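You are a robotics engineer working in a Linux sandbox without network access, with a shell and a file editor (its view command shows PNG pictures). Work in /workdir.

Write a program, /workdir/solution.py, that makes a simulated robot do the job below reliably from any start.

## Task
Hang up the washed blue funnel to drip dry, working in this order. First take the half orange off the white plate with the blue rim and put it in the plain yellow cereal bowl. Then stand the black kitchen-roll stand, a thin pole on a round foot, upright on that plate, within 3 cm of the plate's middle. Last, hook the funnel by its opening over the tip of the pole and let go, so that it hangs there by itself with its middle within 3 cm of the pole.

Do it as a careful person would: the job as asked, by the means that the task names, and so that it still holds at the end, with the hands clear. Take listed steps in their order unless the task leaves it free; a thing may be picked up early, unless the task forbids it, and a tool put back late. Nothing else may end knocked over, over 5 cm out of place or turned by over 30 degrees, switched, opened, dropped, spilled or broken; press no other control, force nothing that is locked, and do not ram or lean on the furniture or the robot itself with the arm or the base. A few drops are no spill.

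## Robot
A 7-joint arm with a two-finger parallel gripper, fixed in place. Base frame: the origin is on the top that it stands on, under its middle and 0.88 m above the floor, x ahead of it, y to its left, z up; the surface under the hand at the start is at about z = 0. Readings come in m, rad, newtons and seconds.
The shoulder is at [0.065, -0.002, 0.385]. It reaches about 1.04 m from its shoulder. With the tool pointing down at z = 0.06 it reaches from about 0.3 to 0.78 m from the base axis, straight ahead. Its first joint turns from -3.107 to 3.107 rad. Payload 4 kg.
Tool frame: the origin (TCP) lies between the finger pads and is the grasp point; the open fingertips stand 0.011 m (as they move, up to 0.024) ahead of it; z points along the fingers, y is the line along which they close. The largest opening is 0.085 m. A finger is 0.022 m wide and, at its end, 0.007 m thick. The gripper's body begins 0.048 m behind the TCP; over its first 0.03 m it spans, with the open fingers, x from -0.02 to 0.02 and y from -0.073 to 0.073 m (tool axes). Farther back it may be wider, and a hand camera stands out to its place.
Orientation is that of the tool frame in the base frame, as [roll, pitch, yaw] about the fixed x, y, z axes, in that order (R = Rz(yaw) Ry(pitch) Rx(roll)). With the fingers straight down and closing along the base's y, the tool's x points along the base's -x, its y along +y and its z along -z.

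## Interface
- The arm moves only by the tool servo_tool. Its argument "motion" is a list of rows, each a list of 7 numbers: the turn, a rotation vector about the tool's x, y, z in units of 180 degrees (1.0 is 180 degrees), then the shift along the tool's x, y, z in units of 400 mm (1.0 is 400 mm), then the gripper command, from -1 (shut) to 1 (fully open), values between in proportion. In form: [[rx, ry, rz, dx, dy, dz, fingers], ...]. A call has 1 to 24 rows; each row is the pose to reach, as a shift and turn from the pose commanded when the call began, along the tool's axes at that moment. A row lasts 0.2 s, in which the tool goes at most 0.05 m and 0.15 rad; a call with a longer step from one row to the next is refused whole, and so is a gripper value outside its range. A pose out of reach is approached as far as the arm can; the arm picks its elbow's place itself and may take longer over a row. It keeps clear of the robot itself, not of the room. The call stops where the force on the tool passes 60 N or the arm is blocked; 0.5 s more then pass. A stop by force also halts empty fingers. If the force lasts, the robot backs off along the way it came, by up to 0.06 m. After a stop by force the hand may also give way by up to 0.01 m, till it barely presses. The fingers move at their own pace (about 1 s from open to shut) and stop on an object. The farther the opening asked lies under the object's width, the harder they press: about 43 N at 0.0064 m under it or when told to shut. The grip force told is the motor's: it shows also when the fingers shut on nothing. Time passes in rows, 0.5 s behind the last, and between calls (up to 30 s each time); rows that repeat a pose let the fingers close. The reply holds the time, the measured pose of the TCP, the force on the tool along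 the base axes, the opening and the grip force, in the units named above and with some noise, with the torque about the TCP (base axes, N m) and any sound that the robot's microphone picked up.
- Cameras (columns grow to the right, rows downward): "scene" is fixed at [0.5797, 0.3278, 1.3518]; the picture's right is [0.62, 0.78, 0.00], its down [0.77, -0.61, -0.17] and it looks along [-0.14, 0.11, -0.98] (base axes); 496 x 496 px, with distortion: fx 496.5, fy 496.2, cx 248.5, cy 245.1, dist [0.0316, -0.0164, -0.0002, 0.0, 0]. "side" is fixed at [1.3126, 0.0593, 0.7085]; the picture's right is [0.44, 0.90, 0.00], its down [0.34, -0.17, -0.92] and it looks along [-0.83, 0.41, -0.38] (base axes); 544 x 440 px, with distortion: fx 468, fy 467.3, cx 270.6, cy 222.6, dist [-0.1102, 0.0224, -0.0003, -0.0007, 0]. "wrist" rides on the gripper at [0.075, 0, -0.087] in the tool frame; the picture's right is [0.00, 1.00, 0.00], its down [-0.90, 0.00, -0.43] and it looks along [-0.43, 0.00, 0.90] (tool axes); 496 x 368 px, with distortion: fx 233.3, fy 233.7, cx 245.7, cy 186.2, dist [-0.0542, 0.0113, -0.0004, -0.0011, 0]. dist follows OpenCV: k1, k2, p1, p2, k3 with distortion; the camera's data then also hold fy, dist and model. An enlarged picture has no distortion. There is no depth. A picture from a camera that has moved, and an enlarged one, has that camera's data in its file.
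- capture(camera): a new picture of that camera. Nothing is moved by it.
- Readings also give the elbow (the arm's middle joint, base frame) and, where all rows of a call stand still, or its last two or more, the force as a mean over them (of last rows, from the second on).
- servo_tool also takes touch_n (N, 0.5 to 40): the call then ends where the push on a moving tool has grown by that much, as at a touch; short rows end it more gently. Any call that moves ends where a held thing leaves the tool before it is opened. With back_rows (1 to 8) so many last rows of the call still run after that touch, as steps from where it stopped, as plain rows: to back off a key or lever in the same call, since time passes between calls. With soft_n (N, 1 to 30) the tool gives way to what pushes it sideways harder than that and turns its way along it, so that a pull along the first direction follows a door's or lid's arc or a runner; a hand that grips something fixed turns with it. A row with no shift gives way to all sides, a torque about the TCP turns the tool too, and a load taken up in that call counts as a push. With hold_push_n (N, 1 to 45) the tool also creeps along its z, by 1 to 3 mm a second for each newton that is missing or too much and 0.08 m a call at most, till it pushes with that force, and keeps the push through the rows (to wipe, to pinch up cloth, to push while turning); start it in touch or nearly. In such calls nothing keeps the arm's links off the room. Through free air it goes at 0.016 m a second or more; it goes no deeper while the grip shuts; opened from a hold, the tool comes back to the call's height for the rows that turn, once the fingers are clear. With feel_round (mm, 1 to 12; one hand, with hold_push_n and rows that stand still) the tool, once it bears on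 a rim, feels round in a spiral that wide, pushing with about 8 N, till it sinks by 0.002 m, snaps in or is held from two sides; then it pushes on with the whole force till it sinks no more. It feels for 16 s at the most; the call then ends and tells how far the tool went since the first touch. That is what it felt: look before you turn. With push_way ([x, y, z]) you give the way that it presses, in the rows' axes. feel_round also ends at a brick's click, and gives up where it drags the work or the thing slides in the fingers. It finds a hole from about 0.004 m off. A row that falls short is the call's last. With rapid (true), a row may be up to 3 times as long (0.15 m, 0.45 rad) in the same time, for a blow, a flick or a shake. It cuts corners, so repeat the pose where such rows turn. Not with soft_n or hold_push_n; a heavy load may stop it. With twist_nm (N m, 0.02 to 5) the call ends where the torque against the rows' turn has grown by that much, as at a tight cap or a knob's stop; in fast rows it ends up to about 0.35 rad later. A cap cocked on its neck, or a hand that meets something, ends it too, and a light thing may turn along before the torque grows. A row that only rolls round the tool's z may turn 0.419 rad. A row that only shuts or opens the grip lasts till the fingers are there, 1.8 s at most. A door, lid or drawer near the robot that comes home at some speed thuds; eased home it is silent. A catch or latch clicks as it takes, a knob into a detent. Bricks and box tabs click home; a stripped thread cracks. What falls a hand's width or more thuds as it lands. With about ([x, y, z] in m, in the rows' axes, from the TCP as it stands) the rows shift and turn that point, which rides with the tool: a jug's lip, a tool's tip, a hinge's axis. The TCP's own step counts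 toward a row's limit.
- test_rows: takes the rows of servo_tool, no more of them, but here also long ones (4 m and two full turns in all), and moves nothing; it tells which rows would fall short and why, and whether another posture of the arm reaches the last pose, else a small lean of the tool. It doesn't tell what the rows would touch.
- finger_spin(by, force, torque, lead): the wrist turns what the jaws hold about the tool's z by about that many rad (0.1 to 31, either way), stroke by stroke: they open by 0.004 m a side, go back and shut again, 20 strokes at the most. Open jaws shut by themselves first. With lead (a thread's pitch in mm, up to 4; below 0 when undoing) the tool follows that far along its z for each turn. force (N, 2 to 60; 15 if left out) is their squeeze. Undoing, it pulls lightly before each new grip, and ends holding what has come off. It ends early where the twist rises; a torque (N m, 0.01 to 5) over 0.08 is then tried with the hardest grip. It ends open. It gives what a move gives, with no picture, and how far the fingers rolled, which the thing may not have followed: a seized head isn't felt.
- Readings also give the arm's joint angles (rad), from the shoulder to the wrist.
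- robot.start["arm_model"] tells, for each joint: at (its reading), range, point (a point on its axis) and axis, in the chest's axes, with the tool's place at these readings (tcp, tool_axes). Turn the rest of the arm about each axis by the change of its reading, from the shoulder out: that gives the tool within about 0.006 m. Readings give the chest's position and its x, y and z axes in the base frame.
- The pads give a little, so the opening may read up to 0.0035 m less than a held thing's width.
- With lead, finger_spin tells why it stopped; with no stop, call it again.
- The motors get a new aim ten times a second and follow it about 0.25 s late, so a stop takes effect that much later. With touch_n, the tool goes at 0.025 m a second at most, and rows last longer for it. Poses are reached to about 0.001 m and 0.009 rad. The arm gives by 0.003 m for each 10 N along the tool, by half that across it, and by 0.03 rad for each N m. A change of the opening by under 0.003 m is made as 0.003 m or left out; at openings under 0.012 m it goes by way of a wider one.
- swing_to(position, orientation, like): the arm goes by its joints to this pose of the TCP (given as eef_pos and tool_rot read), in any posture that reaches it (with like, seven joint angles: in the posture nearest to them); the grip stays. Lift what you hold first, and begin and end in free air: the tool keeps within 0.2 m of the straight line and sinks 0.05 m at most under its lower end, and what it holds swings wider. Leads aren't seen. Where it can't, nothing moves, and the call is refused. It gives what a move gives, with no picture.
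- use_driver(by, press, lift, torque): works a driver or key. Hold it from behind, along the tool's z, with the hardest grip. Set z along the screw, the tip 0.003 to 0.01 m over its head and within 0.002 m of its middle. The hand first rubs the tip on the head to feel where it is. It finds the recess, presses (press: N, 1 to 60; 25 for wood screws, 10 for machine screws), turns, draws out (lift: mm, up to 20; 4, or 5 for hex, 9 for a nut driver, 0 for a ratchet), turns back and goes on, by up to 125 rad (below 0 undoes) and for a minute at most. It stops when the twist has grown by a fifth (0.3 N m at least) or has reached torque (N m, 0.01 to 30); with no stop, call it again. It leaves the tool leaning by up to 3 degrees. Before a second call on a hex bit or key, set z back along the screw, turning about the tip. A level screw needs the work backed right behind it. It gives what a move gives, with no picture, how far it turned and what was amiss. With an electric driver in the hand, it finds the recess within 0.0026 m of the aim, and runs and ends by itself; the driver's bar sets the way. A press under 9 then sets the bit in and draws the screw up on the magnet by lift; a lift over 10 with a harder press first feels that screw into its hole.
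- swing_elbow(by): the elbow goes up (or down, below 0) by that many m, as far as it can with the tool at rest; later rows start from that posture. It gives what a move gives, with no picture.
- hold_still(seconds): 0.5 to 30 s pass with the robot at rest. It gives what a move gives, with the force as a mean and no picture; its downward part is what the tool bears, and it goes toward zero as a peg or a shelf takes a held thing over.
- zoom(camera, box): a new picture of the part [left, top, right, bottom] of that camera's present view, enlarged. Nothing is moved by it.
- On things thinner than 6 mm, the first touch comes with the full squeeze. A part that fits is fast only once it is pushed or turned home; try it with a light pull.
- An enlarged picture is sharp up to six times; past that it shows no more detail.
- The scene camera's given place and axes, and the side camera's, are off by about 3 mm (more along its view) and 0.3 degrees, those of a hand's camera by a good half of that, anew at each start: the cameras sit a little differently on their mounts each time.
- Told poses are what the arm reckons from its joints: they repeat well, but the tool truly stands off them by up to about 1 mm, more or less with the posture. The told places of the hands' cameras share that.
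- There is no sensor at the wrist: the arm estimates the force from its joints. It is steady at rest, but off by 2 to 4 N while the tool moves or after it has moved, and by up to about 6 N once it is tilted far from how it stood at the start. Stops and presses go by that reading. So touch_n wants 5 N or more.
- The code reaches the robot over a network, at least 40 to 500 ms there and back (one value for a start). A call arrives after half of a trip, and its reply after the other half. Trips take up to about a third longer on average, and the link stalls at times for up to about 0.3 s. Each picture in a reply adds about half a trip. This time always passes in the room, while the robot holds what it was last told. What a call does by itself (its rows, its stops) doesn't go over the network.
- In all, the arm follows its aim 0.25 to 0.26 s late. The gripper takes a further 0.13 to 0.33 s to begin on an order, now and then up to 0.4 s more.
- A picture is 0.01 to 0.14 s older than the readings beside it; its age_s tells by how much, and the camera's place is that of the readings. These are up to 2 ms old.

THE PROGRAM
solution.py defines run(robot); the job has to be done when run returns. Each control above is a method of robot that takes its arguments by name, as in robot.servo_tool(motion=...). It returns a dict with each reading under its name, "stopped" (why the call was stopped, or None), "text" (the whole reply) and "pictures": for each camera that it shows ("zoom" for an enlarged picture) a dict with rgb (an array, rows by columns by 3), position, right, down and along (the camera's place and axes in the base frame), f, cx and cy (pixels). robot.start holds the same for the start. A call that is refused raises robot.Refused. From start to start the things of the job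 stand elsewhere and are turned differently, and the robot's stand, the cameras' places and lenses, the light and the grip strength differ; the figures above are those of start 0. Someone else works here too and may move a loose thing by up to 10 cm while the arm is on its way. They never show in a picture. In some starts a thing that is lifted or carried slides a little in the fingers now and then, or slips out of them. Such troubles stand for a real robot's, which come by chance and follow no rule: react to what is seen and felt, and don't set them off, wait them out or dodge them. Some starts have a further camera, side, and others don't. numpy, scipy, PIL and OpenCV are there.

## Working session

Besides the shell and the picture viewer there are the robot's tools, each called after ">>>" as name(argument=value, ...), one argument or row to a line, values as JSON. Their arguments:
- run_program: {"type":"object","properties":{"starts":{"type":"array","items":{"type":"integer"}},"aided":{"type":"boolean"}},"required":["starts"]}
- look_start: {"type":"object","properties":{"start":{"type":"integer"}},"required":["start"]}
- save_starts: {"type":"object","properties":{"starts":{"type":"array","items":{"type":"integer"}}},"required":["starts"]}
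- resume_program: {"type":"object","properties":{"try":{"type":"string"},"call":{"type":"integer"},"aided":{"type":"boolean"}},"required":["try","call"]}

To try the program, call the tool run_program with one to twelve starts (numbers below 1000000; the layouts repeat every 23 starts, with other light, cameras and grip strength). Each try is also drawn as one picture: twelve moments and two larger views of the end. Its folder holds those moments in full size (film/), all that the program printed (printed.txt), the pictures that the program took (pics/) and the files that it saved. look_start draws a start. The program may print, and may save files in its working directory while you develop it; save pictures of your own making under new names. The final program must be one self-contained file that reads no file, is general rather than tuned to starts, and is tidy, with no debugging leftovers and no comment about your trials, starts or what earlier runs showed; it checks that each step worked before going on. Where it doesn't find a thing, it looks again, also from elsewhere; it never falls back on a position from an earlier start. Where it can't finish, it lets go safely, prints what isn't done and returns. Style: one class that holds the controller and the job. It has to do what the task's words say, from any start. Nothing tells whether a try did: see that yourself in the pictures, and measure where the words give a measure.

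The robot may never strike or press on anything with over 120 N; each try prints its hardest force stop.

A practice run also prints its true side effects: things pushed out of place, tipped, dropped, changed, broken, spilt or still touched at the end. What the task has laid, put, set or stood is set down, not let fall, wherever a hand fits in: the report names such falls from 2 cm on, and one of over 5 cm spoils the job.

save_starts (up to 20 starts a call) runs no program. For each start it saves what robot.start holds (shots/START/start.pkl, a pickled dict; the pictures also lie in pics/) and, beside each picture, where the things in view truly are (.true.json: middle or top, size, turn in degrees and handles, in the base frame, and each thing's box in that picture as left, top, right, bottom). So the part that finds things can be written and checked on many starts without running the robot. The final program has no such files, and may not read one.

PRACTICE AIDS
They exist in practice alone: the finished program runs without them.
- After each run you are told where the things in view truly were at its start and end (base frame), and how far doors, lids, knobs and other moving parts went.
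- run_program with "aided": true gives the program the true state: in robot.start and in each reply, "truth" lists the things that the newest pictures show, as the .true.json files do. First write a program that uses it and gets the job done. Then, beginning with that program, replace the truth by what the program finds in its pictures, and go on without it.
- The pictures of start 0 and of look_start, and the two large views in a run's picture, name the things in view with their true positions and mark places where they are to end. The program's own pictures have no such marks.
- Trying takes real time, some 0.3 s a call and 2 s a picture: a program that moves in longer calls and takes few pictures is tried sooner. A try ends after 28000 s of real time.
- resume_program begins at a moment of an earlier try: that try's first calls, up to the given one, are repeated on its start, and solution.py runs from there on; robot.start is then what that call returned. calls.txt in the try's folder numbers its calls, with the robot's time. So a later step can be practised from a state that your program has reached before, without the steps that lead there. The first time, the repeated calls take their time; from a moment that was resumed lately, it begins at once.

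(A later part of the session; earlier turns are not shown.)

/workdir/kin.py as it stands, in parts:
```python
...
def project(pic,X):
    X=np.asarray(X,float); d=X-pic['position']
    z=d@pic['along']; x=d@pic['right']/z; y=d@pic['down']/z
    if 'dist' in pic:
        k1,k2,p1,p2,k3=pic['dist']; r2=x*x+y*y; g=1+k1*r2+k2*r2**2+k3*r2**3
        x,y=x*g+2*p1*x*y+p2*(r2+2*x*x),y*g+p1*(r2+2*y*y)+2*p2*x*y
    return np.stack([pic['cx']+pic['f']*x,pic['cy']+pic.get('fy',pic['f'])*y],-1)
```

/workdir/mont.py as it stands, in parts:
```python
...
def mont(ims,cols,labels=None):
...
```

View /workdir/tmp/a.png

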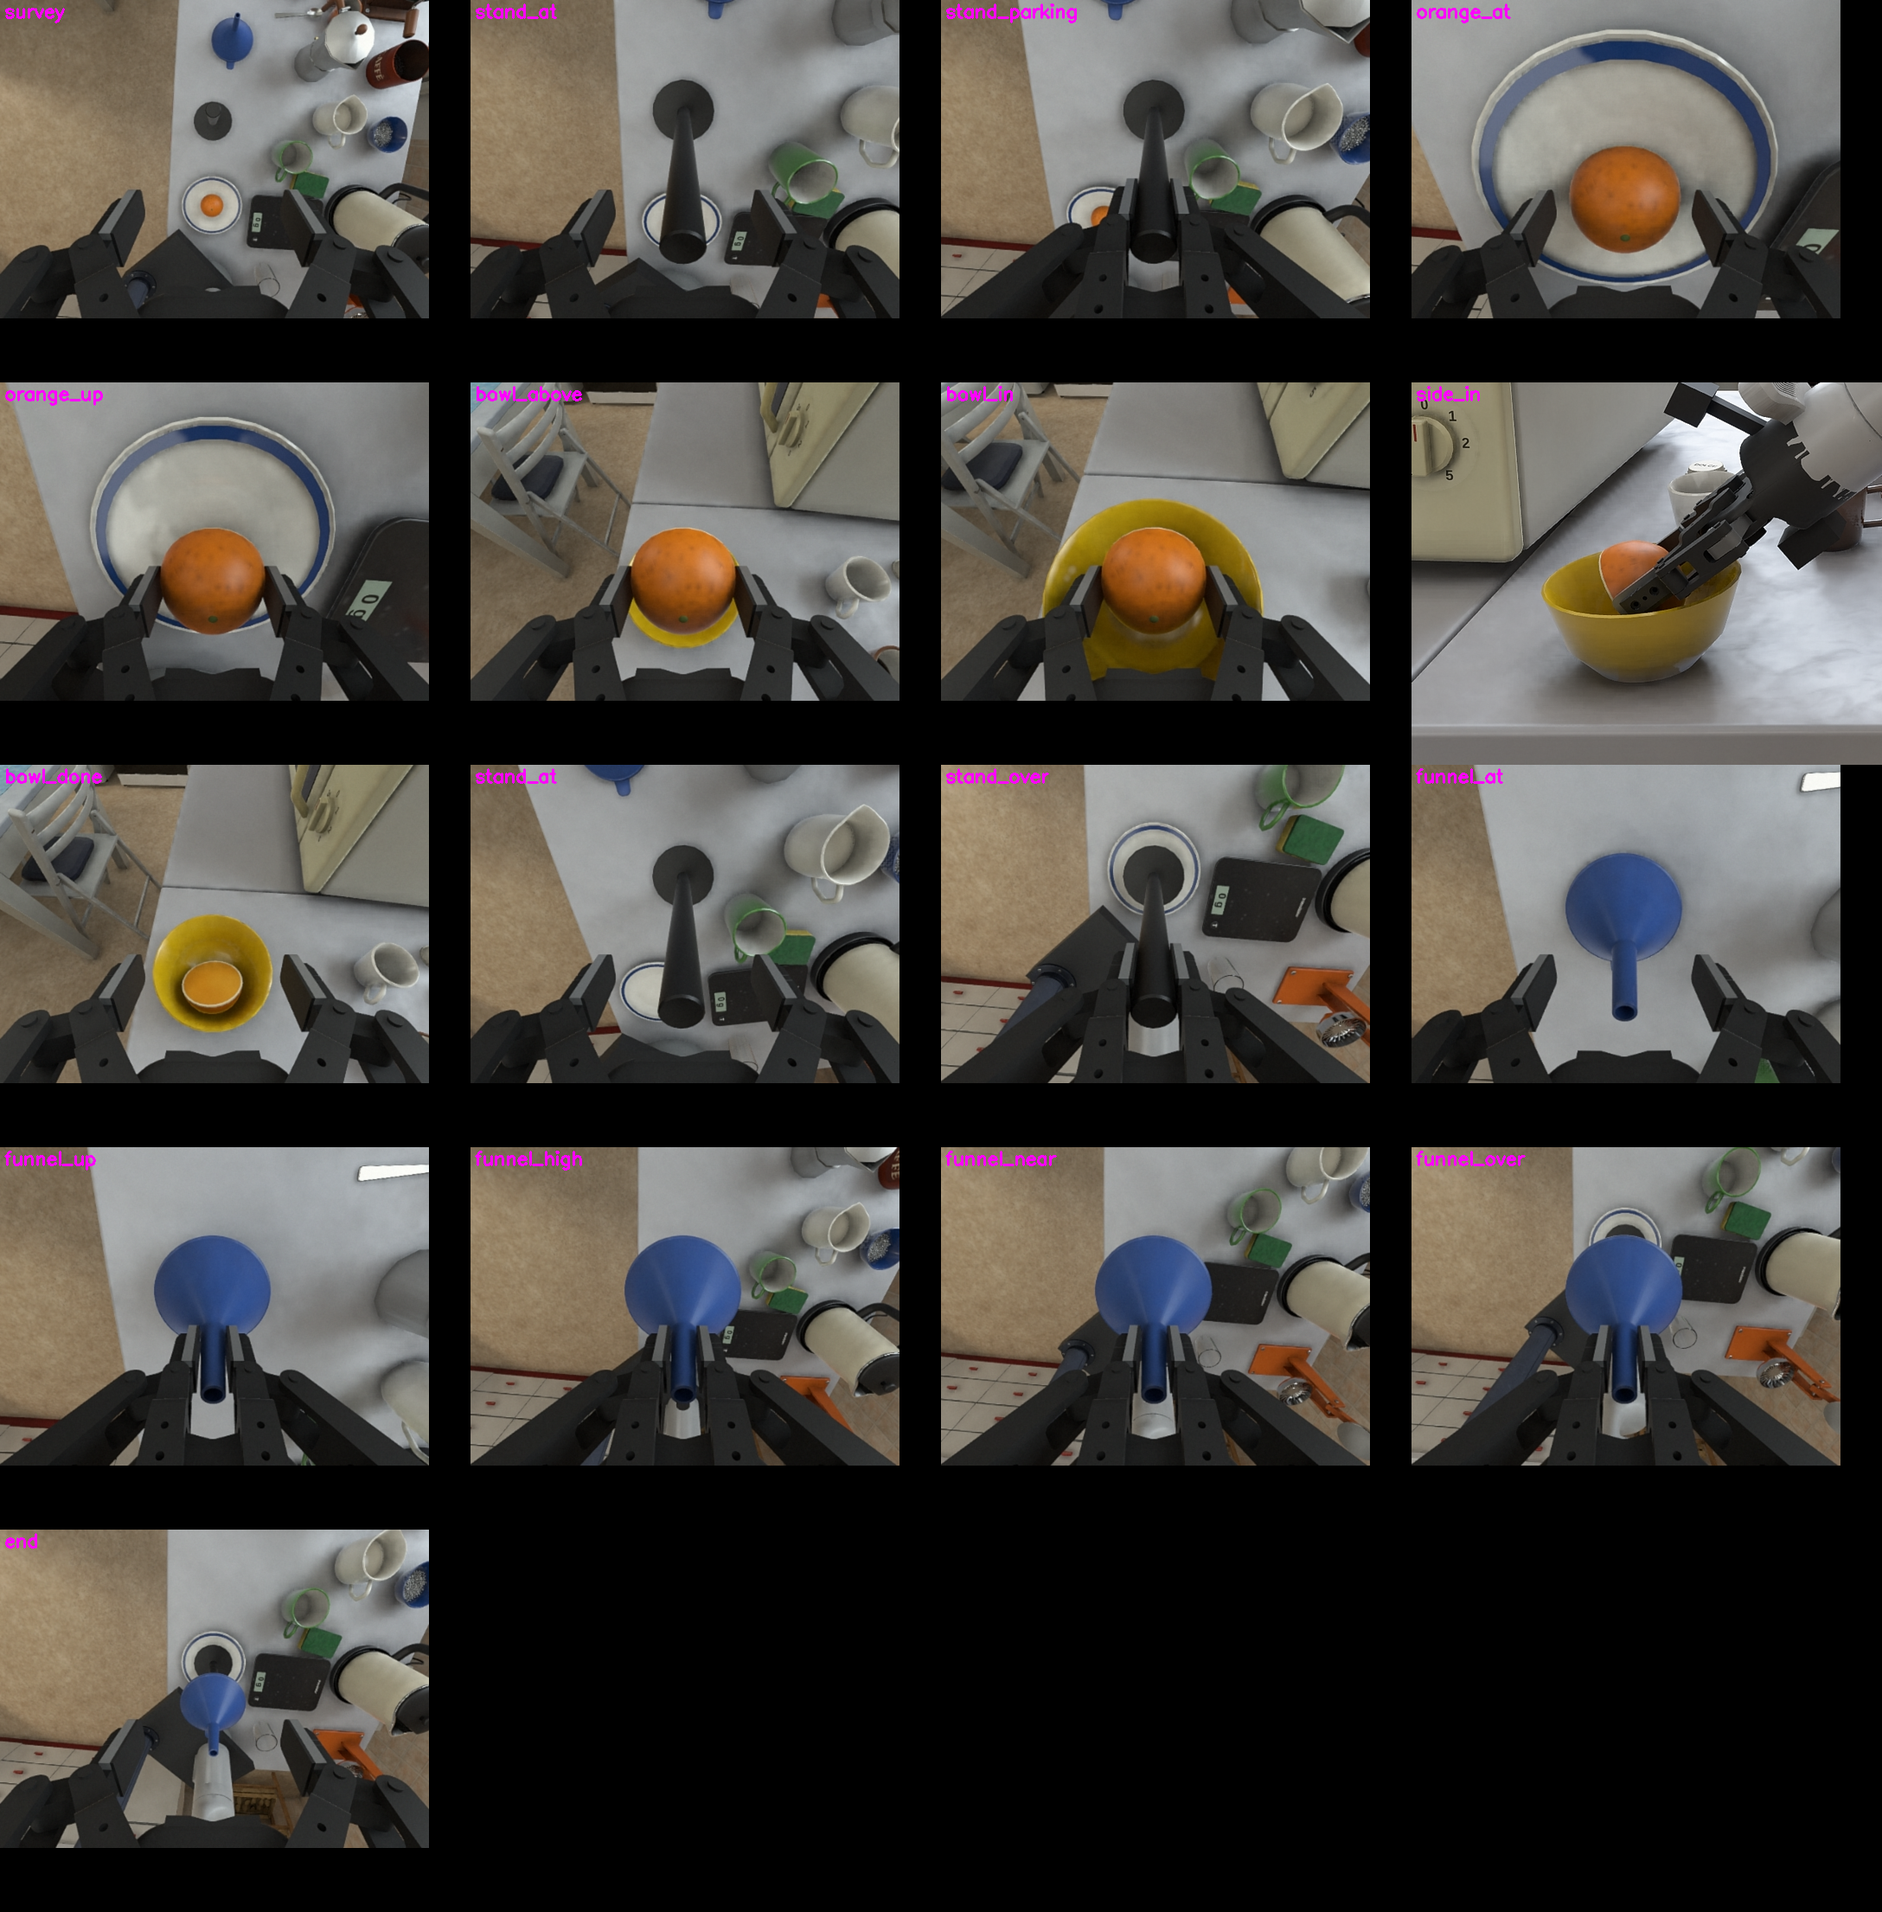

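>>> run_program(
  starts=[0,1,2,3,4,5,6,8,9,10,12,14],
  aided=true,
)

```text
start 0: the program ran to its end; ended at 101 s after 82 calls; force stops 0; side effects: orange half was let fall 4 cm into its place; picture: runs/006_start0/film.png
truly, at the start (base frame, m): orange half middle [0.219, 0.191, 0.025], turned -135.0 degrees; bowl middle [0.741, 0.704, 0.031], turned -26.0 degrees; roll stand middle [0.371, 0.416, 0.15], turned 2.0 degrees; side plate middle [0.219, 0.191, 0.008], turned -135.0 degrees; funnel middle [0.559, 0.502, 0.063], turned -135.0 degrees
truly, at the end (base frame, m): orange half middle [0.719, 0.686, 0.028], turned 44.0 degrees; bowl middle [0.741, 0.704, 0.031], turned -26.0 degrees; roll stand middle [0.219, 0.191, 0.159], turned -5.0 degrees; side plate middle [0.219, 0.191, 0.008], turned -135.0 degrees; funnel middle [0.213, 0.183, 0.306], turned -132.0 degrees
truly, parts that move: moka pot lid turns from 0 (shut) to 105 (open) degrees: -0 at the start, -0 to -0 on the way, -0 at the end; kitchen scale tare button slides from 0 (shut) to 2 (open) mm: -0 at the start, -0 to -0 on the way, -0 at the end; microwave power dial turns from 0 (shut) to 270 (open) degrees: 270 at the start, 270 to 270 on the way, 270 at the end; microwave timer dial turns from 0 (shut) to 300 (open) degrees: -0 at the start, -0 to -0 on the way, -0 at the end; kettle lid turns from 0 (shut) to 82 (open) degrees: -0 at the start, -0 to -0 on the way, -0 at the end

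start 1: the program ran to its end; ended at 104 s after 82 calls; force stops 0; side effects: none; picture: runs/006_start1/film.png
truly, at the start (base frame, m): orange half middle [0.219, 0.191, 0.025], turned -135.0 degrees; bowl middle [0.648, 0.733, 0.031], turned 60.0 degrees; roll stand middle [0.356, 0.343, 0.15], turned -114.0 degrees; side plate middle [0.219, 0.191, 0.008], turned -135.0 degrees; funnel middle [0.559, 0.502, 0.063], turned -135.0 degrees
truly, at the end (base frame, m): orange half middle [0.648, 0.734, 0.026], turned -135.0 degrees; bowl middle [0.648, 0.733, 0.031], turned 60.0 degrees; roll stand middle [0.219, 0.191, 0.158], turned -102.0 degrees; side plate middle [0.219, 0.191, 0.008], turned -135.0 degrees; funnel middle [0.213, 0.183, 0.306], turned -130.0 degrees
truly, parts that move: moka pot lid turns from 0 (shut) to 105 (open) degrees: -0 at the start, -0 to -0 on the way, -0 at the end; kitchen scale tare button slides from 0 (shut) to 2 (open) mm: -0 at the start, -0 to -0 on the way, -0 at the end; kettle lid turns from 0 (shut) to 82 (open) degrees: -0 at the start, -0 to -0 on the way, -0 at the end; microwave timer dial turns from 0 (shut) to 300 (open) degrees: -0 at the start, -0 to -0 on the way, -0 at the end; microwave power dial turns from 0 (shut) to 270 (open) degrees: 270 at the start, 270 to 270 on the way, 270 at the end

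start 2: the program ran to its end; ended at 96 s after 82 calls; force stops 0; side effects: none; picture: runs/006_start2/film.png
truly, at the start (base frame, m): orange half middle [0.29, -0.02, 0.025], turned 180.0 degrees; bowl middle [1.034, -0.021, 0.031], turned 179.0 degrees; roll stand middle [0.508, 0.056, 0.15], turned 29.0 degrees; side plate middle [0.29, -0.02, 0.008], turned 180.0 degrees; funnel middle [0.75, -0.04, 0.063], turned 180.0 degrees
truly, at the end (base frame, m): orange half middle [1.028, -0.019, 0.023], turned 0.0 degrees; bowl middle [1.034, -0.021, 0.031], turned 179.0 degrees; roll stand middle [0.289, -0.02, 0.158], turned 33.0 degrees; side plate middle [0.29, -0.02, 0.008], turned 180.0 degrees; funnel middle [0.281, -0.02, 0.304], turned 180.0 degrees
truly, parts that move: moka pot lid turns from 0 (shut) to 105 (open) degrees: -0 at the start, -0 to -0 on the way, -0 at the end; kitchen scale tare button slides from 0 (shut) to 2 (open) mm: -0 at the start, -0 to -0 on the way, -0 at the end; kettle lid turns from 0 (shut) to 82 (open) degrees: -0 at the start, -0 to -0 on the way, -0 at the end; microwave power dial turns from 0 (shut) to 270 (open) degrees: 270 at the start, 270 to 270 on the way, 270 at the end; microwave timer dial turns from 0 (shut) to 300 (open) degrees: -0 at the start, -0 to -0 on the way, -0 at the end

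start 3: the program ran to its end; ended at 109 s after 82 calls; force stops 0; side effects: none; picture: runs/006_start3/film.png
truly, at the start (base frame, m): orange half middle [0.219, 0.191, 0.025], turned -135.0 degrees; bowl middle [0.634, 0.708, 0.031], turned -1.0 degrees; roll stand middle [0.378, 0.29, 0.15], turned 65.0 degrees; side plate middle [0.219, 0.191, 0.008], turned -135.0 degrees; funnel middle [0.559, 0.502, 0.063], turned -135.0 degrees; kettle lid middle [0.537, -0.116, 0.215], turned to -0.0 degrees (shut 0.0, open 82.0)
truly, at the end (base frame, m): orange half middle [0.635, 0.709, 0.026], turned -145.0 degrees; bowl middle [0.634, 0.708, 0.031], turned -1.0 degrees; roll stand middle [0.219, 0.191, 0.158], turned 77.0 degrees; side plate middle [0.219, 0.191, 0.008], turned -135.0 degrees; funnel middle [0.213, 0.183, 0.305], turned -129.0 degrees
truly, parts that move: kettle lid turns from 0 (shut) to 82 (open) degrees: -0 at the start, -0 to -0 on the way, -0 at the end; moka pot lid turns from 0 (shut) to 105 (open) degrees: -0 at the start, -0 to -0 on the way, -0 at the end; kitchen scale tare button slides from 0 (shut) to 2 (open) mm: -0 at the start, -0 to -0 on the way, -0 at the end; microwave timer dial turns from 0 (shut) to 300 (open) degrees: -0 at the start, -0 to -0 on the way, -0 at the end; microwave power dial turns from 0 (shut) to 270 (open) degrees: 270 at the start, 270 to 270 on the way, 270 at the end

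start 4: the program ran to its end; ended at 112 s after 82 calls; force stops 0; side effects: none; picture: runs/006_start4/film.png
truly, at the start (base frame, m): orange half middle [0.219, 0.191, 0.025], turned -135.0 degrees; bowl middle [0.687, 0.733, 0.031], turned 0.0 degrees; roll stand middle [0.445, 0.364, 0.15], turned 52.0 degrees; side plate middle [0.219, 0.191, 0.008], turned -135.0 degrees; funnel middle [0.559, 0.502, 0.063], turned -135.0 degrees
truly, at the end (base frame, m): orange half middle [0.673, 0.721, 0.023], turned 66.0 degrees; bowl middle [0.687, 0.733, 0.031], turned 0.0 degrees; roll stand middle [0.218, 0.19, 0.159], turned 64.0 degrees; side plate middle [0.219, 0.191, 0.008], turned -135.0 degrees; funnel middle [0.213, 0.183, 0.304], turned -129.0 degrees
truly, parts that move: moka pot lid turns from 0 (shut) to 105 (open) degrees: -0 at the start, -0 to -0 on the way, -0 at the end; kitchen scale tare button slides from 0 (shut) to 2 (open) mm: -0 at the start, -0 to -0 on the way, -0 at the end; microwave timer dial turns from 0 (shut) to 300 (open) degrees: -0 at the start, -0 to -0 on the way, -0 at the end; microwave power dial turns from 0 (shut) to 270 (open) degrees: 270 at the start, 270 to 270 on the way, 270 at the end; kettle lid turns from 0 (shut) to 82 (open) degrees: -0 at the start, -0 to -0 on the way, -0 at the end

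start 5: the program ran to its end; ended at 100 s after 82 calls; force stops 0; side effects: none; picture: runs/006_start5/film.png
truly, at the start (base frame, m): orange half middle [0.219, 0.191, 0.025], turned -135.0 degrees; bowl middle [0.744, 0.683, 0.031], turned 177.0 degrees; roll stand middle [0.384, 0.441, 0.15], turned 134.0 degrees; side plate middle [0.219, 0.191, 0.008], turned -135.0 degrees; funnel middle [0.559, 0.502, 0.063], turned -135.0 degrees
truly, at the end (base frame, m): orange half middle [0.754, 0.694, 0.038], turned -146.0 degrees; bowl middle [0.744, 0.683, 0.031], turned 177.0 degrees; roll stand middle [0.261, 0.237, 0.15], turned 129.0 degrees; side plate middle [0.199, 0.151, 0.009], turned -140.0 degrees; funnel middle [0.253, 0.231, 0.296], turned -143.0 degrees
truly, parts that move: moka pot lid turns from 0 (shut) to 105 (open) degrees: -0 at the start, -0 to -0 on the way, -0 at the end; kitchen scale tare button slides from 0 (shut) to 2 (open) mm: -0 at the start, -0 to -0 on the way, -0 at the end; microwave power dial turns from 0 (shut) to 270 (open) degrees: 270 at the start, 270 to 270 on the way, 270 at the end; microwave timer dial turns from 0 (shut) to 300 (open) degrees: -0 at the start, -0 to -0 on the way, -0 at the end; kettle lid turns from 0 (shut) to 82 (open) degrees: -0 at the start, -0 to -0 on the way, -0 at the end

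start 6: the program ran to its end; ended at 103 s after 82 calls; force stops 0; side effects: none; picture: runs/006_start6/film.png
truly, at the start (base frame, m): orange half middle [0.219, 0.191, 0.025], turned -135.0 degrees; bowl middle [0.742, 0.648, 0.031], turned 138.0 degrees; roll stand middle [0.352, 0.308, 0.15], turned -60.0 degrees; side plate middle [0.219, 0.191, 0.008], turned -135.0 degrees; funnel middle [0.559, 0.502, 0.063], turned -135.0 degrees
truly, at the end (base frame, m): orange half middle [0.742, 0.649, 0.026], turned -152.0 degrees; bowl middle [0.743, 0.648, 0.031], turned 138.0 degrees; roll stand middle [0.219, 0.191, 0.159], turned -67.0 degrees; side plate middle [0.219, 0.191, 0.008], turned -135.0 degrees; funnel middle [0.467, 0.404, 0.063], turned -128.0 degrees
truly, parts that move: moka pot lid turns from 0 (shut) to 105 (open) degrees: -0 at the start, -0 to -0 on the way, -0 at the end; kitchen scale tare button slides from 0 (shut) to 2 (open) mm: -0 at the start, -0 to -0 on the way, -0 at the end; coffee mill crank turns from 0 (shut) to 360 (open) degrees: 0 at the start, 0 to 0 on the way, 0 at the end; microwave timer dial turns from 0 (shut) to 300 (open) degrees: -0 at the start, -0 to -0 on the way, -0 at the end; kettle lid turns from 0 (shut) to 82 (open) degrees: -0 at the start, -0 to -0 on the way, -0 at the end

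start 8: the program ran to its end; ended at 109 s after 82 calls; force stops 0; side effects: none; picture: runs/006_start8/film.png
truly, at the start (base frame, m): orange half middle [0.219, 0.191, 0.025], turned -135.0 degrees; bowl middle [0.665, 0.658, 0.031], turned 59.0 degrees; roll stand middle [0.458, 0.393, 0.15], turned 120.0 degrees; side plate middle [0.219, 0.191, 0.008], turned -135.0 degrees; funnel middle [0.559, 0.502, 0.063], turned -135.0 degrees; kettle lid middle [0.537, -0.116, 0.215], turned to -0.0 degrees (shut 0.0, open 82.0)
truly, at the end (base frame, m): orange half middle [0.665, 0.658, 0.026], turned -149.0 degrees; bowl middle [0.665, 0.658, 0.031], turned 59.0 degrees; roll stand middle [0.219, 0.191, 0.159], turned 133.0 degrees; side plate middle [0.219, 0.191, 0.008], turned -135.0 degrees; funnel middle [0.213, 0.184, 0.306], turned -130.0 degrees
truly, parts that move: kettle lid turns from 0 (shut) to 82 (open) degrees: -0 at the start, -0 to -0 on the way, -0 at the end; moka pot lid turns from 0 (shut) to 105 (open) degrees: -0 at the start, -0 to -0 on the way, -0 at the end; coffee mill crank turns from 0 (shut) to 360 (open) degrees: 0 at the start, 0 to 0 on the way, 0 at the end; kitchen scale tare button slides from 0 (shut) to 2 (open) mm: -0 at the start, -0 to -0 on the way, -0 at the end; microwave timer dial turns from 0 (shut) to 300 (open) degrees: -0 at the start, -0 to -0 on the way, -0 at the end; microwave power dial turns from 0 (shut) to 270 (open) degrees: 270 at the start, 270 to 270 on the way, 270 at the end

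start 9: the program ran to its end; ended at 105 s after 82 calls; force stops 0; side effects: none; picture: runs/006_start9/film.png
truly, at the start (base frame, m): orange half middle [0.219, 0.191, 0.025], turned -135.0 degrees; bowl middle [0.668, 0.755, 0.031], turned -42.0 degrees; roll stand middle [0.363, 0.45, 0.15], turned 39.0 degrees; side plate middle [0.219, 0.191, 0.008], turned -135.0 degrees; funnel middle [0.559, 0.502, 0.063], turned -135.0 degrees
truly, at the end (base frame, m): orange half middle [0.678, 0.767, 0.038], turned -143.0 degrees; bowl middle [0.668, 0.755, 0.031], turned -42.0 degrees; roll stand middle [0.22, 0.191, 0.159], turned 48.0 degrees; side plate middle [0.219, 0.191, 0.008], turned -135.0 degrees; funnel middle [0.213, 0.183, 0.307], turned -131.0 degrees
truly, parts that move: moka pot lid turns from 0 (shut) to 105 (open) degrees: -0 at the start, -0 to -0 on the way, -0 at the end; kitchen scale tare button slides from 0 (shut) to 2 (open) mm: -0 at the start, -0 to -0 on the way, -0 at the end; microwave timer dial turns from 0 (shut) to 300 (open) degrees: -0 at the start, -0 to -0 on the way, -0 at the end; microwave power dial turns from 0 (shut) to 270 (open) degrees: 270 at the start, 270 to 270 on the way, 270 at the end; kettle lid turns from 0 (shut) to 82 (open) degrees: -0 at the start, -0 to -0 on the way, -0 at the end

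start 10: the program ran to its end; ended at 95 s after 82 calls; force stops 0; side effects: none; picture: runs/006_start10/film.png
truly, at the start (base frame, m): orange half middle [0.219, 0.191, 0.025], turned -135.0 degrees; bowl middle [0.732, 0.654, 0.031], turned 64.0 degrees; roll stand middle [0.397, 0.372, 0.15], turned 170.0 degrees; side plate middle [0.219, 0.191, 0.008], turned -135.0 degrees; funnel middle [0.559, 0.502, 0.063], turned -135.0 degrees
truly, at the end (base frame, m): orange half middle [0.732, 0.655, 0.026], turned -156.0 degrees; bowl middle [0.732, 0.654, 0.031], turned 64.0 degrees; roll stand middle [0.219, 0.192, 0.159], turned 163.0 degrees; side plate middle [0.219, 0.191, 0.008], turned -135.0 degrees; funnel middle [0.598, 0.556, 0.063], turned -134.0 degrees
truly, parts that move: moka pot lid turns from 0 (shut) to 105 (open) degrees: -0 at the start, -0 to -0 on the way, -0 at the end; kitchen scale tare button slides from 0 (shut) to 2 (open) mm: -0 at the start, -0 to -0 on the way, -0 at the end; microwave timer dial turns from 0 (shut) to 300 (open) degrees: -0 at the start, -0 to -0 on the way, -0 at the end; kettle lid turns from 0 (shut) to 82 (open) degrees: -0 at the start, -0 to -0 on the way, -0 at the end

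start 12: the program ran to its end; ended at 119 s after 82 calls; force stops 0; side effects: none; picture: runs/006_start12/film.png
truly, at the start (base frame, m): orange half middle [0.191, -0.219, 0.025], turned 135.0 degrees; bowl middle [0.699, -0.715, 0.031], turned 62.0 degrees; roll stand middle [0.414, -0.39, 0.15], turned 93.0 degrees; side plate middle [0.191, -0.219, 0.008], turned 135.0 degrees; funnel middle [0.502, -0.559, 0.063], turned 135.0 degrees
truly, at the end (base frame, m): orange half middle [0.7, -0.715, 0.026], turned 146.0 degrees; bowl middle [0.699, -0.715, 0.031], turned 62.0 degrees; roll stand middle [0.191, -0.218, 0.158], turned 96.0 degrees; side plate middle [0.191, -0.219, 0.008], turned 135.0 degrees; funnel middle [0.184, -0.212, 0.304], turned 134.0 degrees
truly, parts that move: moka pot lid turns from 0 (shut) to 105 (open) degrees: -0 at the start, -0 to -0 on the way, -0 at the end; kitchen scale tare button slides from 0 (shut) to 2 (open) mm: -0 at the start, -0 to -0 on the way, -0 at the end; microwave timer dial turns from 0 (shut) to 300 (open) degrees: -0 at the start, -0 to -0 on the way, -0 at the end; kettle lid turns from 0 (shut) to 82 (open) degrees: -0 at the start, -0 to -0 on the way, -0 at the end

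start 14: the program ran to its end; ended at 103 s after 82 calls; force stops 0; side effects: none; picture: runs/006_start14/film.png
truly, at the start (base frame, m): orange half middle [0.191, -0.219, 0.025], turned 135.0 degrees; bowl middle [0.701, -0.682, 0.031], turned 136.0 degrees; roll stand middle [0.475, -0.372, 0.15], turned -130.0 degrees; side plate middle [0.191, -0.219, 0.008], turned 135.0 degrees; funnel middle [0.502, -0.559, 0.063], turned 135.0 degrees
truly, at the end (base frame, m): orange half middle [0.701, -0.683, 0.026], turned 141.0 degrees; bowl middle [0.701, -0.682, 0.031], turned 136.0 degrees; roll stand middle [0.191, -0.219, 0.159], turned -133.0 degrees; side plate middle [0.191, -0.219, 0.008], turned 135.0 degrees; funnel middle [0.185, -0.211, 0.306], turned 127.0 degrees
truly, parts that move: moka pot lid turns from 0 (shut) to 105 (open) degrees: -0 at the start, -0 to -0 on the way, -0 at the end; kitchen scale tare button slides from 0 (shut) to 2 (open) mm: -0 at the start, -0 to -0 on the way, -0 at the end; microwave timer dial turns from 0 (shut) to 300 (open) degrees: -0 at the start, -0 to -0 on the way, -0 at the end; kettle lid turns from 0 (shut) to 82 (open) degrees: -0 at the start, -0 to -0 on the way, -0 at the end
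```

```bash
cd /workdir; cat > t4.py <<'E'
import pickle,sys,numpy as np,glob
from scipy.spatial.transform import Rotation as Rot
for d in sorted(glob.glob(sys.argv[1]+'_start*')):
    log=pickle.load(open(d+'/log.pkl','rb')); print(d); last={};lastrel={}
    for n,p,r,T in log:
        tcp=np.array(r['eef_pos']); R=Rot.from_euler('xyz',r['tool_rot']).as_matrix()
        held=None
        if r['gripper_force']>10: held='orange half' if r['grip_width']>.04 else ('funnel' if n.startswith('funnel') or n=='side_f' else 'roll stand')
        for t in T:
            k=t['name']
            if k not in ('orange half','bowl','roll stand','side plate','funnel'): continue
            c=np.array(t['centre'])
            if k==held:
                rel=R.T@(c-tcp)
                if k in lastrel and np.linalg.norm(rel-lastrel[k])>.003: print('   SLID',n,k,lastrel[k].round(3),rel.round(3),t['tilt'],r['grip_width'])
                lastrel[k]=rel
            else:
                if k in last and np.linalg.norm(c-last[k])>.003: print('   moved',n,k,last[k],c,'tilt',t['tilt'],'tcp',tcp.round(2))
                lastrel.pop(k,None)
            last[k]=c
E
python3 t4.py runs/006; grep -l TROUBLE runs/006*/out.txt; grep -h "short" runs/006*/out.txt | cut -c1-300
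```

```text
runs/006_start0
   moved parked roll stand [0.346 0.44  0.161] [0.346 0.439 0.15 ] tilt 0 tcp [0.35 0.44 0.42]
   SLID bowl_near orange half [-0.003  0.     0.002] [ 0.    -0.     0.002] 59 0.0657
   moved bowl_done orange half [0.735 0.699 0.064] [0.719 0.686 0.028] tilt 132 tcp [0.71 0.67 0.16]
runs/006_start1
   moved parked roll stand [0.421 0.29  0.163] [0.421 0.29  0.15 ] tilt 0 tcp [0.42 0.29 0.42]
   SLID bowl_above orange half [-0.001  0.     0.001] [ 0.008  0.001 -0.005] 49 0.0656
   SLID bowl_near orange half [ 0.008  0.001 -0.005] [-0.002  0.001  0.001] 48 0.0656
   moved bowl_done orange half [0.646 0.729 0.055] [0.648 0.734 0.026] tilt 4 tcp [0.63 0.71 0.16]
runs/006_start10
   moved parked roll stand [0.35  0.422 0.162] [0.35  0.421 0.15 ] tilt 0 tcp [0.35 0.42 0.42]
   moved bowl_done orange half [0.731 0.652 0.054] [0.732 0.655 0.026] tilt 5 tcp [0.71 0.63 0.16]
   moved funnel_above funnel [0.559 0.502 0.063] [0.569 0.516 0.063] tilt 0 tcp [0.57 0.51 0.18]
   moved funnel_at funnel [0.569 0.516 0.063] [0.598 0.556 0.063] tilt 0 tcp [0.58 0.52 0.1 ]
   SLID funnel_high funnel [ 0.033 -0.007  0.081] [0.296 0.061 0.398] 0 0.0
   SLID funnel_near funnel [0.296 0.061 0.398] [0.425 0.063 0.406] 0 0.0
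   SLID funnel_over funnel [0.425 0.063 0.406] [0.491 0.058 0.416] 0 0.0
   SLID funnel_down funnel [0.491 0.058 0.416] [0.502 0.058 0.307] 0 0.0
runs/006_start12
   moved parked roll stand [ 0.337 -0.459  0.159] [ 0.335 -0.459  0.15 ] tilt 0 tcp [ 0.34 -0.46  0.42]
   SLID bowl_above orange half [-0.     0.001  0.004] [-0.001  0.001  0.008] 51 0.0629
   SLID bowl_near orange half [-0.001  0.001  0.008] [-0.    -0.002  0.015] 50 0.06
   moved bowl_done orange half [ 0.705 -0.718  0.049] [ 0.7   -0.715  0.026] tilt 4 tcp [ 0.68 -0.69  0.16]
runs/006_start14
   moved parked roll stand [ 0.368 -0.474  0.163] [ 0.368 -0.473  0.15 ] tilt 0 tcp [ 0.37 -0.47  0.42]
   SLID bowl_above orange half [ 0.    -0.     0.001] [0.001 0.    0.006] 45 0.064
   SLID bowl_in orange half [ 0.001 -0.     0.005] [ 0.001 -0.003  0.018] 45 0.0571
   moved bowl_done orange half [ 0.709 -0.686  0.043] [ 0.701 -0.683  0.026] tilt 4 tcp [ 0.68 -0.66  0.16]
runs/006_start2
   moved parked roll stand [ 0.505 -0.11   0.163] [ 0.504 -0.109  0.15 ] tilt 0 tcp [ 0.5  -0.11  0.42]
   SLID bowl_above orange half [-0.002 -0.     0.002] [-0.004  0.     0.005] 61 0.0653
   SLID bowl_near orange half [-0.004  0.     0.005] [0.001 0.    0.003] 61 0.0653
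   moved bowl_done orange half [ 1.027 -0.021  0.06 ] [ 1.028 -0.019  0.023] tilt 169 tcp [ 0.99 -0.02  0.16]
   SLID stand_over roll stand [0.001 0.001 0.125] [-0.002 -0.     0.126] 1 0.0215
runs/006_start3
   moved parked roll stand [0.406 0.268 0.163] [0.405 0.268 0.15 ] tilt 0 tcp [0.41 0.27 0.42]
   moved bowl_done orange half [0.632 0.705 0.053] [0.635 0.709 0.026] tilt 5 tcp [0.61 0.68 0.16]
runs/006_start4
   moved parked roll stand [0.479 0.336 0.163] [0.479 0.336 0.15 ] tilt 0 tcp [0.48 0.34 0.42]
   SLID bowl_above orange half [-0.    -0.     0.003] [ 0.007 -0.    -0.001] 55 0.0657
   SLID bowl_near orange half [ 0.007 -0.    -0.001] [-0.    -0.     0.003] 55 0.0657
   moved bowl_done orange half [0.685 0.729 0.061] [0.673 0.721 0.023] tilt 169 tcp [0.66 0.71 0.16]
runs/006_start5
   moved parked roll stand [0.373 0.454 0.162] [0.373 0.453 0.15 ] tilt 0 tcp [0.37 0.45 0.42]
   SLID bowl_above orange half [-0.001  0.     0.003] [ 0.007 -0.001  0.005] 55 0.0633
   SLID bowl_near orange half [ 0.007 -0.001  0.005] [-0.     0.     0.008] 55 0.0633
   moved bowl_done orange half [0.743 0.683 0.055] [0.754 0.694 0.038] tilt 32 tcp [0.72 0.66 0.16]
   SLID stand_over roll stand [0.001 0.    0.165] [ 0.042 -0.002  0.159] 16 0.0216
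   moved stand_over side plate [0.219 0.191 0.008] [0.21  0.172 0.01 ] tilt 2 tcp [0.22 0.19 0.32]
   SLID stand_down roll stand [ 0.042 -0.002  0.159] [ 0.039 -0.002  0.16 ] 15 0.0216
   moved stand_down side plate [0.21  0.172 0.01 ] [0.199 0.151 0.009] tilt 1 tcp [0.21 0.17 0.32]
   moved stand_done roll stand [0.235 0.203 0.159] [0.261 0.237 0.15 ] tilt 0 tcp [0.21 0.17 0.42]
   SLID funnel_near funnel [-0.011 -0.002  0.041] [-0.012 -0.002  0.045] 0 0.0177
runs/006_start6
   moved parked roll stand [0.299 0.365 0.162] [0.298 0.365 0.15 ] tilt 0 tcp [0.3  0.36 0.42]
   moved bowl_done orange half [0.74  0.645 0.055] [0.742 0.649 0.026] tilt 4 tcp [0.72 0.62 0.16]
   moved funnel_at funnel [0.559 0.502 0.063] [0.504 0.45  0.063] tilt 0 tcp [0.57 0.51 0.1 ]
   SLID funnel_high funnel [-0.088 -0.002  0.076] [0.115 0.054 0.378] 0 0.0
   SLID funnel_near funnel [0.115 0.054 0.378] [0.246 0.056 0.382] 0 0.0
   SLID funnel_over funnel [0.246 0.056 0.382] [0.317 0.052 0.382] 0 0.0
   SLID funnel_down funnel [0.317 0.052 0.382] [0.319 0.052 0.274] 0 0.0
runs/006_start8
   moved parked roll stand [0.513 0.344 0.163] [0.512 0.344 0.15 ] tilt 0 tcp [0.51 0.34 0.42]
   moved bowl_done orange half [0.663 0.655 0.054] [0.665 0.658 0.026] tilt 3 tcp [0.64 0.63 0.16]
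runs/006_start9
   moved parked roll stand [0.478 0.359 0.161] [0.478 0.359 0.15 ] tilt 0 tcp [0.48 0.36 0.42]
   SLID bowl_above orange half [-0.001  0.     0.003] [-0.009  0.001  0.005] 56 0.0652
   SLID bowl_near orange half [-0.009  0.001  0.005] [-0.001 -0.     0.002] 56 0.0652
   moved bowl_done orange half [0.665 0.751 0.059] [0.678 0.767 0.038] tilt 36 tcp [0.64 0.73 0.16]
```

```bash
cd /workdir; cat > data.py <<'E'
import pickle,json,glob,numpy as np
NAMES={'orange half':'orange','bowl':'bowl','roll stand':'stand','side plate':'plate','funnel':'funnel'}
def base(t):
    c=np.array(t['centre'],float); n=NAMES[t['name']]
    if n=='funnel': y=np.radians(t['yaw']); c-=.01*np.array([np.cos(y),np.sin(y),0])
    c[2]-=t['size'][2]/2
    return c
def truth(T): return {NAMES[t['name']]:(base(t),t['tilt']) for t in T if t['name'] in NAMES}
def scenes():
    for d in sorted(glob.glob('shots/*'),key=lambda s:int(s[6:])):
        st=pickle.load(open(d+'/start.pkl','rb'))
        yield d,st,truth(json.load(open(d+'/pics/000_scene.true.json'))['things'])
E
cat > t5.py <<'E'
from data import *; from kin import *
S={}
a=np.linspace(0,2*np.pi,24,endpoint=False); C=np.stack([np.cos(a),np.sin(a),0*a],1)
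def add(k,pic,P):
    uv=project(pic,P).round().astype(int); H,W=pic['rgb'].shape[:2]
    ok=(uv[:,0]>=0)&(uv[:,0]<W)&(uv[:,1]>=0)&(uv[:,1]<H)
    if ok.any(): S.setdefault(k,[]).append(np.median(pic['rgb'][uv[ok,1],uv[ok,0]],0))
def do(tag,pic,T,names):
    for n in names:
        b=T[n][0]; r,z={'orange':(.02,.028),'bowl':(.045,.05),'stand':(.04,.005),'plate':(.0825,.015),'funnel':(.04,.025)}[n]
        add((n,tag),pic,b+C*r+[0,0,z])
        if n=='plate': add(('white',tag),pic,b+C*.06+[0,0,.01])
        if n=='funnel': add(('counter',tag),pic,b+C*.09)
for d,st,T in scenes():
    do('scene',st['pictures']['scene'],T,T)
for d in glob.glob('runs/00[56]*'):
    for n,p,r,T in pickle.load(open(d+'/log.pkl','rb')):
        w={'orange_above':['orange','plate'],'stand_above':['stand'],'bowl_done':['bowl'],'funnel_above':['funnel']}.get(n)
        if w: do('wrist',p,truth(T),w)
for k in sorted(S):
    v=np.array(S[k]); hsv=cv2.cvtColor((v[None]/255).astype(np.float32),cv2.COLOR_RGB2HSV)[0]
    print(k,'rgb',v.mean(0).round(),'H',np.percentile(hsv[:,0],[0,10,50,90,100]).round(),'S',np.percentile(hsv[:,1],[0,10,50,90,100]).round(2),'V',np.percentile(hsv[:,2],[0,10,50,90,100]).round(2))
E
python3 t5.py
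```

```text
('bowl', 'scene') rgb [170. 139.  15.] H [45. 46. 48. 50. 53.] S [0.84 0.88 0.91 0.94 0.96] V [0.56 0.59 0.66 0.73 0.83]
('bowl', 'wrist') rgb [141. 105.   8.] H [39. 42. 44. 45. 52.] S [0.85 0.93 0.96 0.97 0.97] V [0.46 0.48 0.55 0.65 0.69]
('counter', 'scene') rgb [167. 173. 182.] H [ 60. 204. 215. 250. 291.] S [0.01 0.02 0.08 0.14 0.19] V [0.58 0.66 0.72 0.79 0.83]
('counter', 'wrist') rgb [170. 175. 183.] H [200. 207. 220. 234. 260.] S [0.01 0.02 0.07 0.12 0.18] V [0.61 0.62 0.73 0.79 0.86]
('funnel', 'scene') rgb [ 53.  77. 130.] H [220. 220. 222. 223. 224.] S [0.52 0.55 0.6  0.63 0.65] V [0.39 0.46 0.5  0.56 0.62]
('funnel', 'wrist') rgb [ 64.  90. 143.] H [217. 219. 221. 222. 223.] S [0.52 0.53 0.55 0.58 0.6 ] V [0.45 0.49 0.57 0.62 0.68]
('orange', 'scene') rgb [182. 105.  39.] H [25. 26. 28. 30. 30.] S [0.65 0.72 0.8  0.82 0.85] V [0.58 0.65 0.71 0.77 0.84]
('orange', 'wrist') rgb [182. 101.  37.] H [22. 24. 26. 28. 29.] S [0.73 0.77 0.8  0.83 0.85] V [0.59 0.63 0.72 0.8  0.83]
('plate', 'scene') rgb [128. 134. 146.] H [ 57. 209. 220. 234. 276.] S [0.01 0.05 0.13 0.24 0.36] V [0.35 0.43 0.55 0.71 0.83]
('plate', 'wrist') rgb [ 51.  67. 105.] H [220. 220. 223. 225. 226.] S [0.26 0.36 0.56 0.62 0.63] V [0.32 0.35 0.4  0.49 0.54]
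('stand', 'scene') rgb [53. 55. 56.] H [  0.  39. 203. 240. 300.] S [0.   0.02 0.06 0.14 0.19] V [0.17 0.19 0.22 0.25 0.28]
('stand', 'wrist') rgb [53. 54. 55.] H [ 24.  45. 213. 234. 270.] S [0.02 0.03 0.05 0.1  0.14] V [0.17 0.18 0.21 0.27 0.28]
('white', 'scene') rgb [190. 191. 188.] H [ 25.  34.  84. 197. 210.] S [0.   0.02 0.04 0.08 0.13] V [0.63 0.7  0.76 0.82 0.94]
('white', 'wrist') rgb [186. 186. 182.] H [ 30.  33.  57. 193. 224.] S [0.01 0.01 0.03 0.08 0.09] V [0.63 0.66 0.71 0.85 0.88]
```

>>> save_starts(
  starts=[40,41,42,43,44,45,46,47,48,49,50,51,52,53,54,55,56,57,58,59],
)

```text
shots/40: start.pkl, pics/000_scene.true.json, pics/000_wrist.true.json, pics/000_side.true.json
shots/41: start.pkl, pics/000_scene.true.json, pics/000_wrist.true.json, pics/000_side.true.json
shots/42: start.pkl, pics/000_scene.true.json, pics/000_wrist.true.json, pics/000_side.true.json
shots/43: start.pkl, pics/000_scene.true.json, pics/000_wrist.true.json, pics/000_side.true.json
shots/44: start.pkl, pics/000_scene.true.json, pics/000_wrist.true.json, pics/000_side.true.json
shots/45: start.pkl, pics/000_scene.true.json, pics/000_wrist.true.json, pics/000_side.true.json
shots/46: start.pkl, pics/000_scene.true.json, pics/000_wrist.true.json, pics/000_side.true.json
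shots/47: start.pkl, pics/000_scene.true.json, pics/000_wrist.true.json, pics/000_side.true.json
shots/48: start.pkl, pics/000_scene.true.json, pics/000_wrist.true.json, pics/000_side.true.json
shots/49: start.pkl, pics/000_scene.true.json, pics/000_wrist.true.json, pics/000_side.true.json
shots/50: start.pkl, pics/000_scene.true.json, pics/000_wrist.true.json, pics/000_side.true.json
shots/51: start.pkl, pics/000_scene.true.json, pics/000_wrist.true.json, pics/000_side.true.json
shots/52: start.pkl, pics/000_scene.true.json, pics/000_wrist.true.json, pics/000_side.true.json
shots/53: start.pkl, pics/000_scene.true.json, pics/000_wrist.true.json, pics/000_side.true.json
shots/54: start.pkl, pics/000_scene.true.json, pics/000_wrist.true.json, pics/000_side.true.json
shots/55: start.pkl, pics/000_scene.true.json, pics/000_wrist.true.json, pics/000_side.true.json
shots/56: start.pkl, pics/000_scene.true.json, pics/000_wrist.true.json, pics/000_side.true.json
shots/57: start.pkl, pics/000_scene.true.json, pics/000_wrist.true.json, pics/000_side.true.json
shots/58: start.pkl, pics/000_scene.true.json, pics/000_wrist.true.json, pics/000_side.true.json
shots/59: start.pkl, pics/000_scene.true.json, pics/000_wrist.true.json, pics/000_side.true.json
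```

```bash
cd /workdir; cat > t6.py <<'E'
from data import *; from kin import *; from mont import mont
ims=[]
for d,st,T in scenes():
    p=st['pictures']['scene']; u,v=project(p,T['plate'][0])
    ims.append(cv2.resize(cv2.getRectSubPix(p['rgb'],(90,90),(float(u),float(v))),(140,140),interpolation=cv2.INTER_CUBIC))
for d in sorted(glob.glob('runs/00[56]*')):
    for n,p,r,T in pickle.load(open(d+'/log.pkl','rb')):
        if n=='bowl_done':
            u,v=project(p,truth(T)['bowl'][0]+[0,0,.05]); ims.append(cv2.resize(cv2.getRectSubPix(p['rgb'],(150,150),(float(u),float(v))),(140,140)))
cv2.imwrite('tmp/a.png',mont(ims,12)[...,::-1])
E
python3 t6.py
```

```text
(no output)
```

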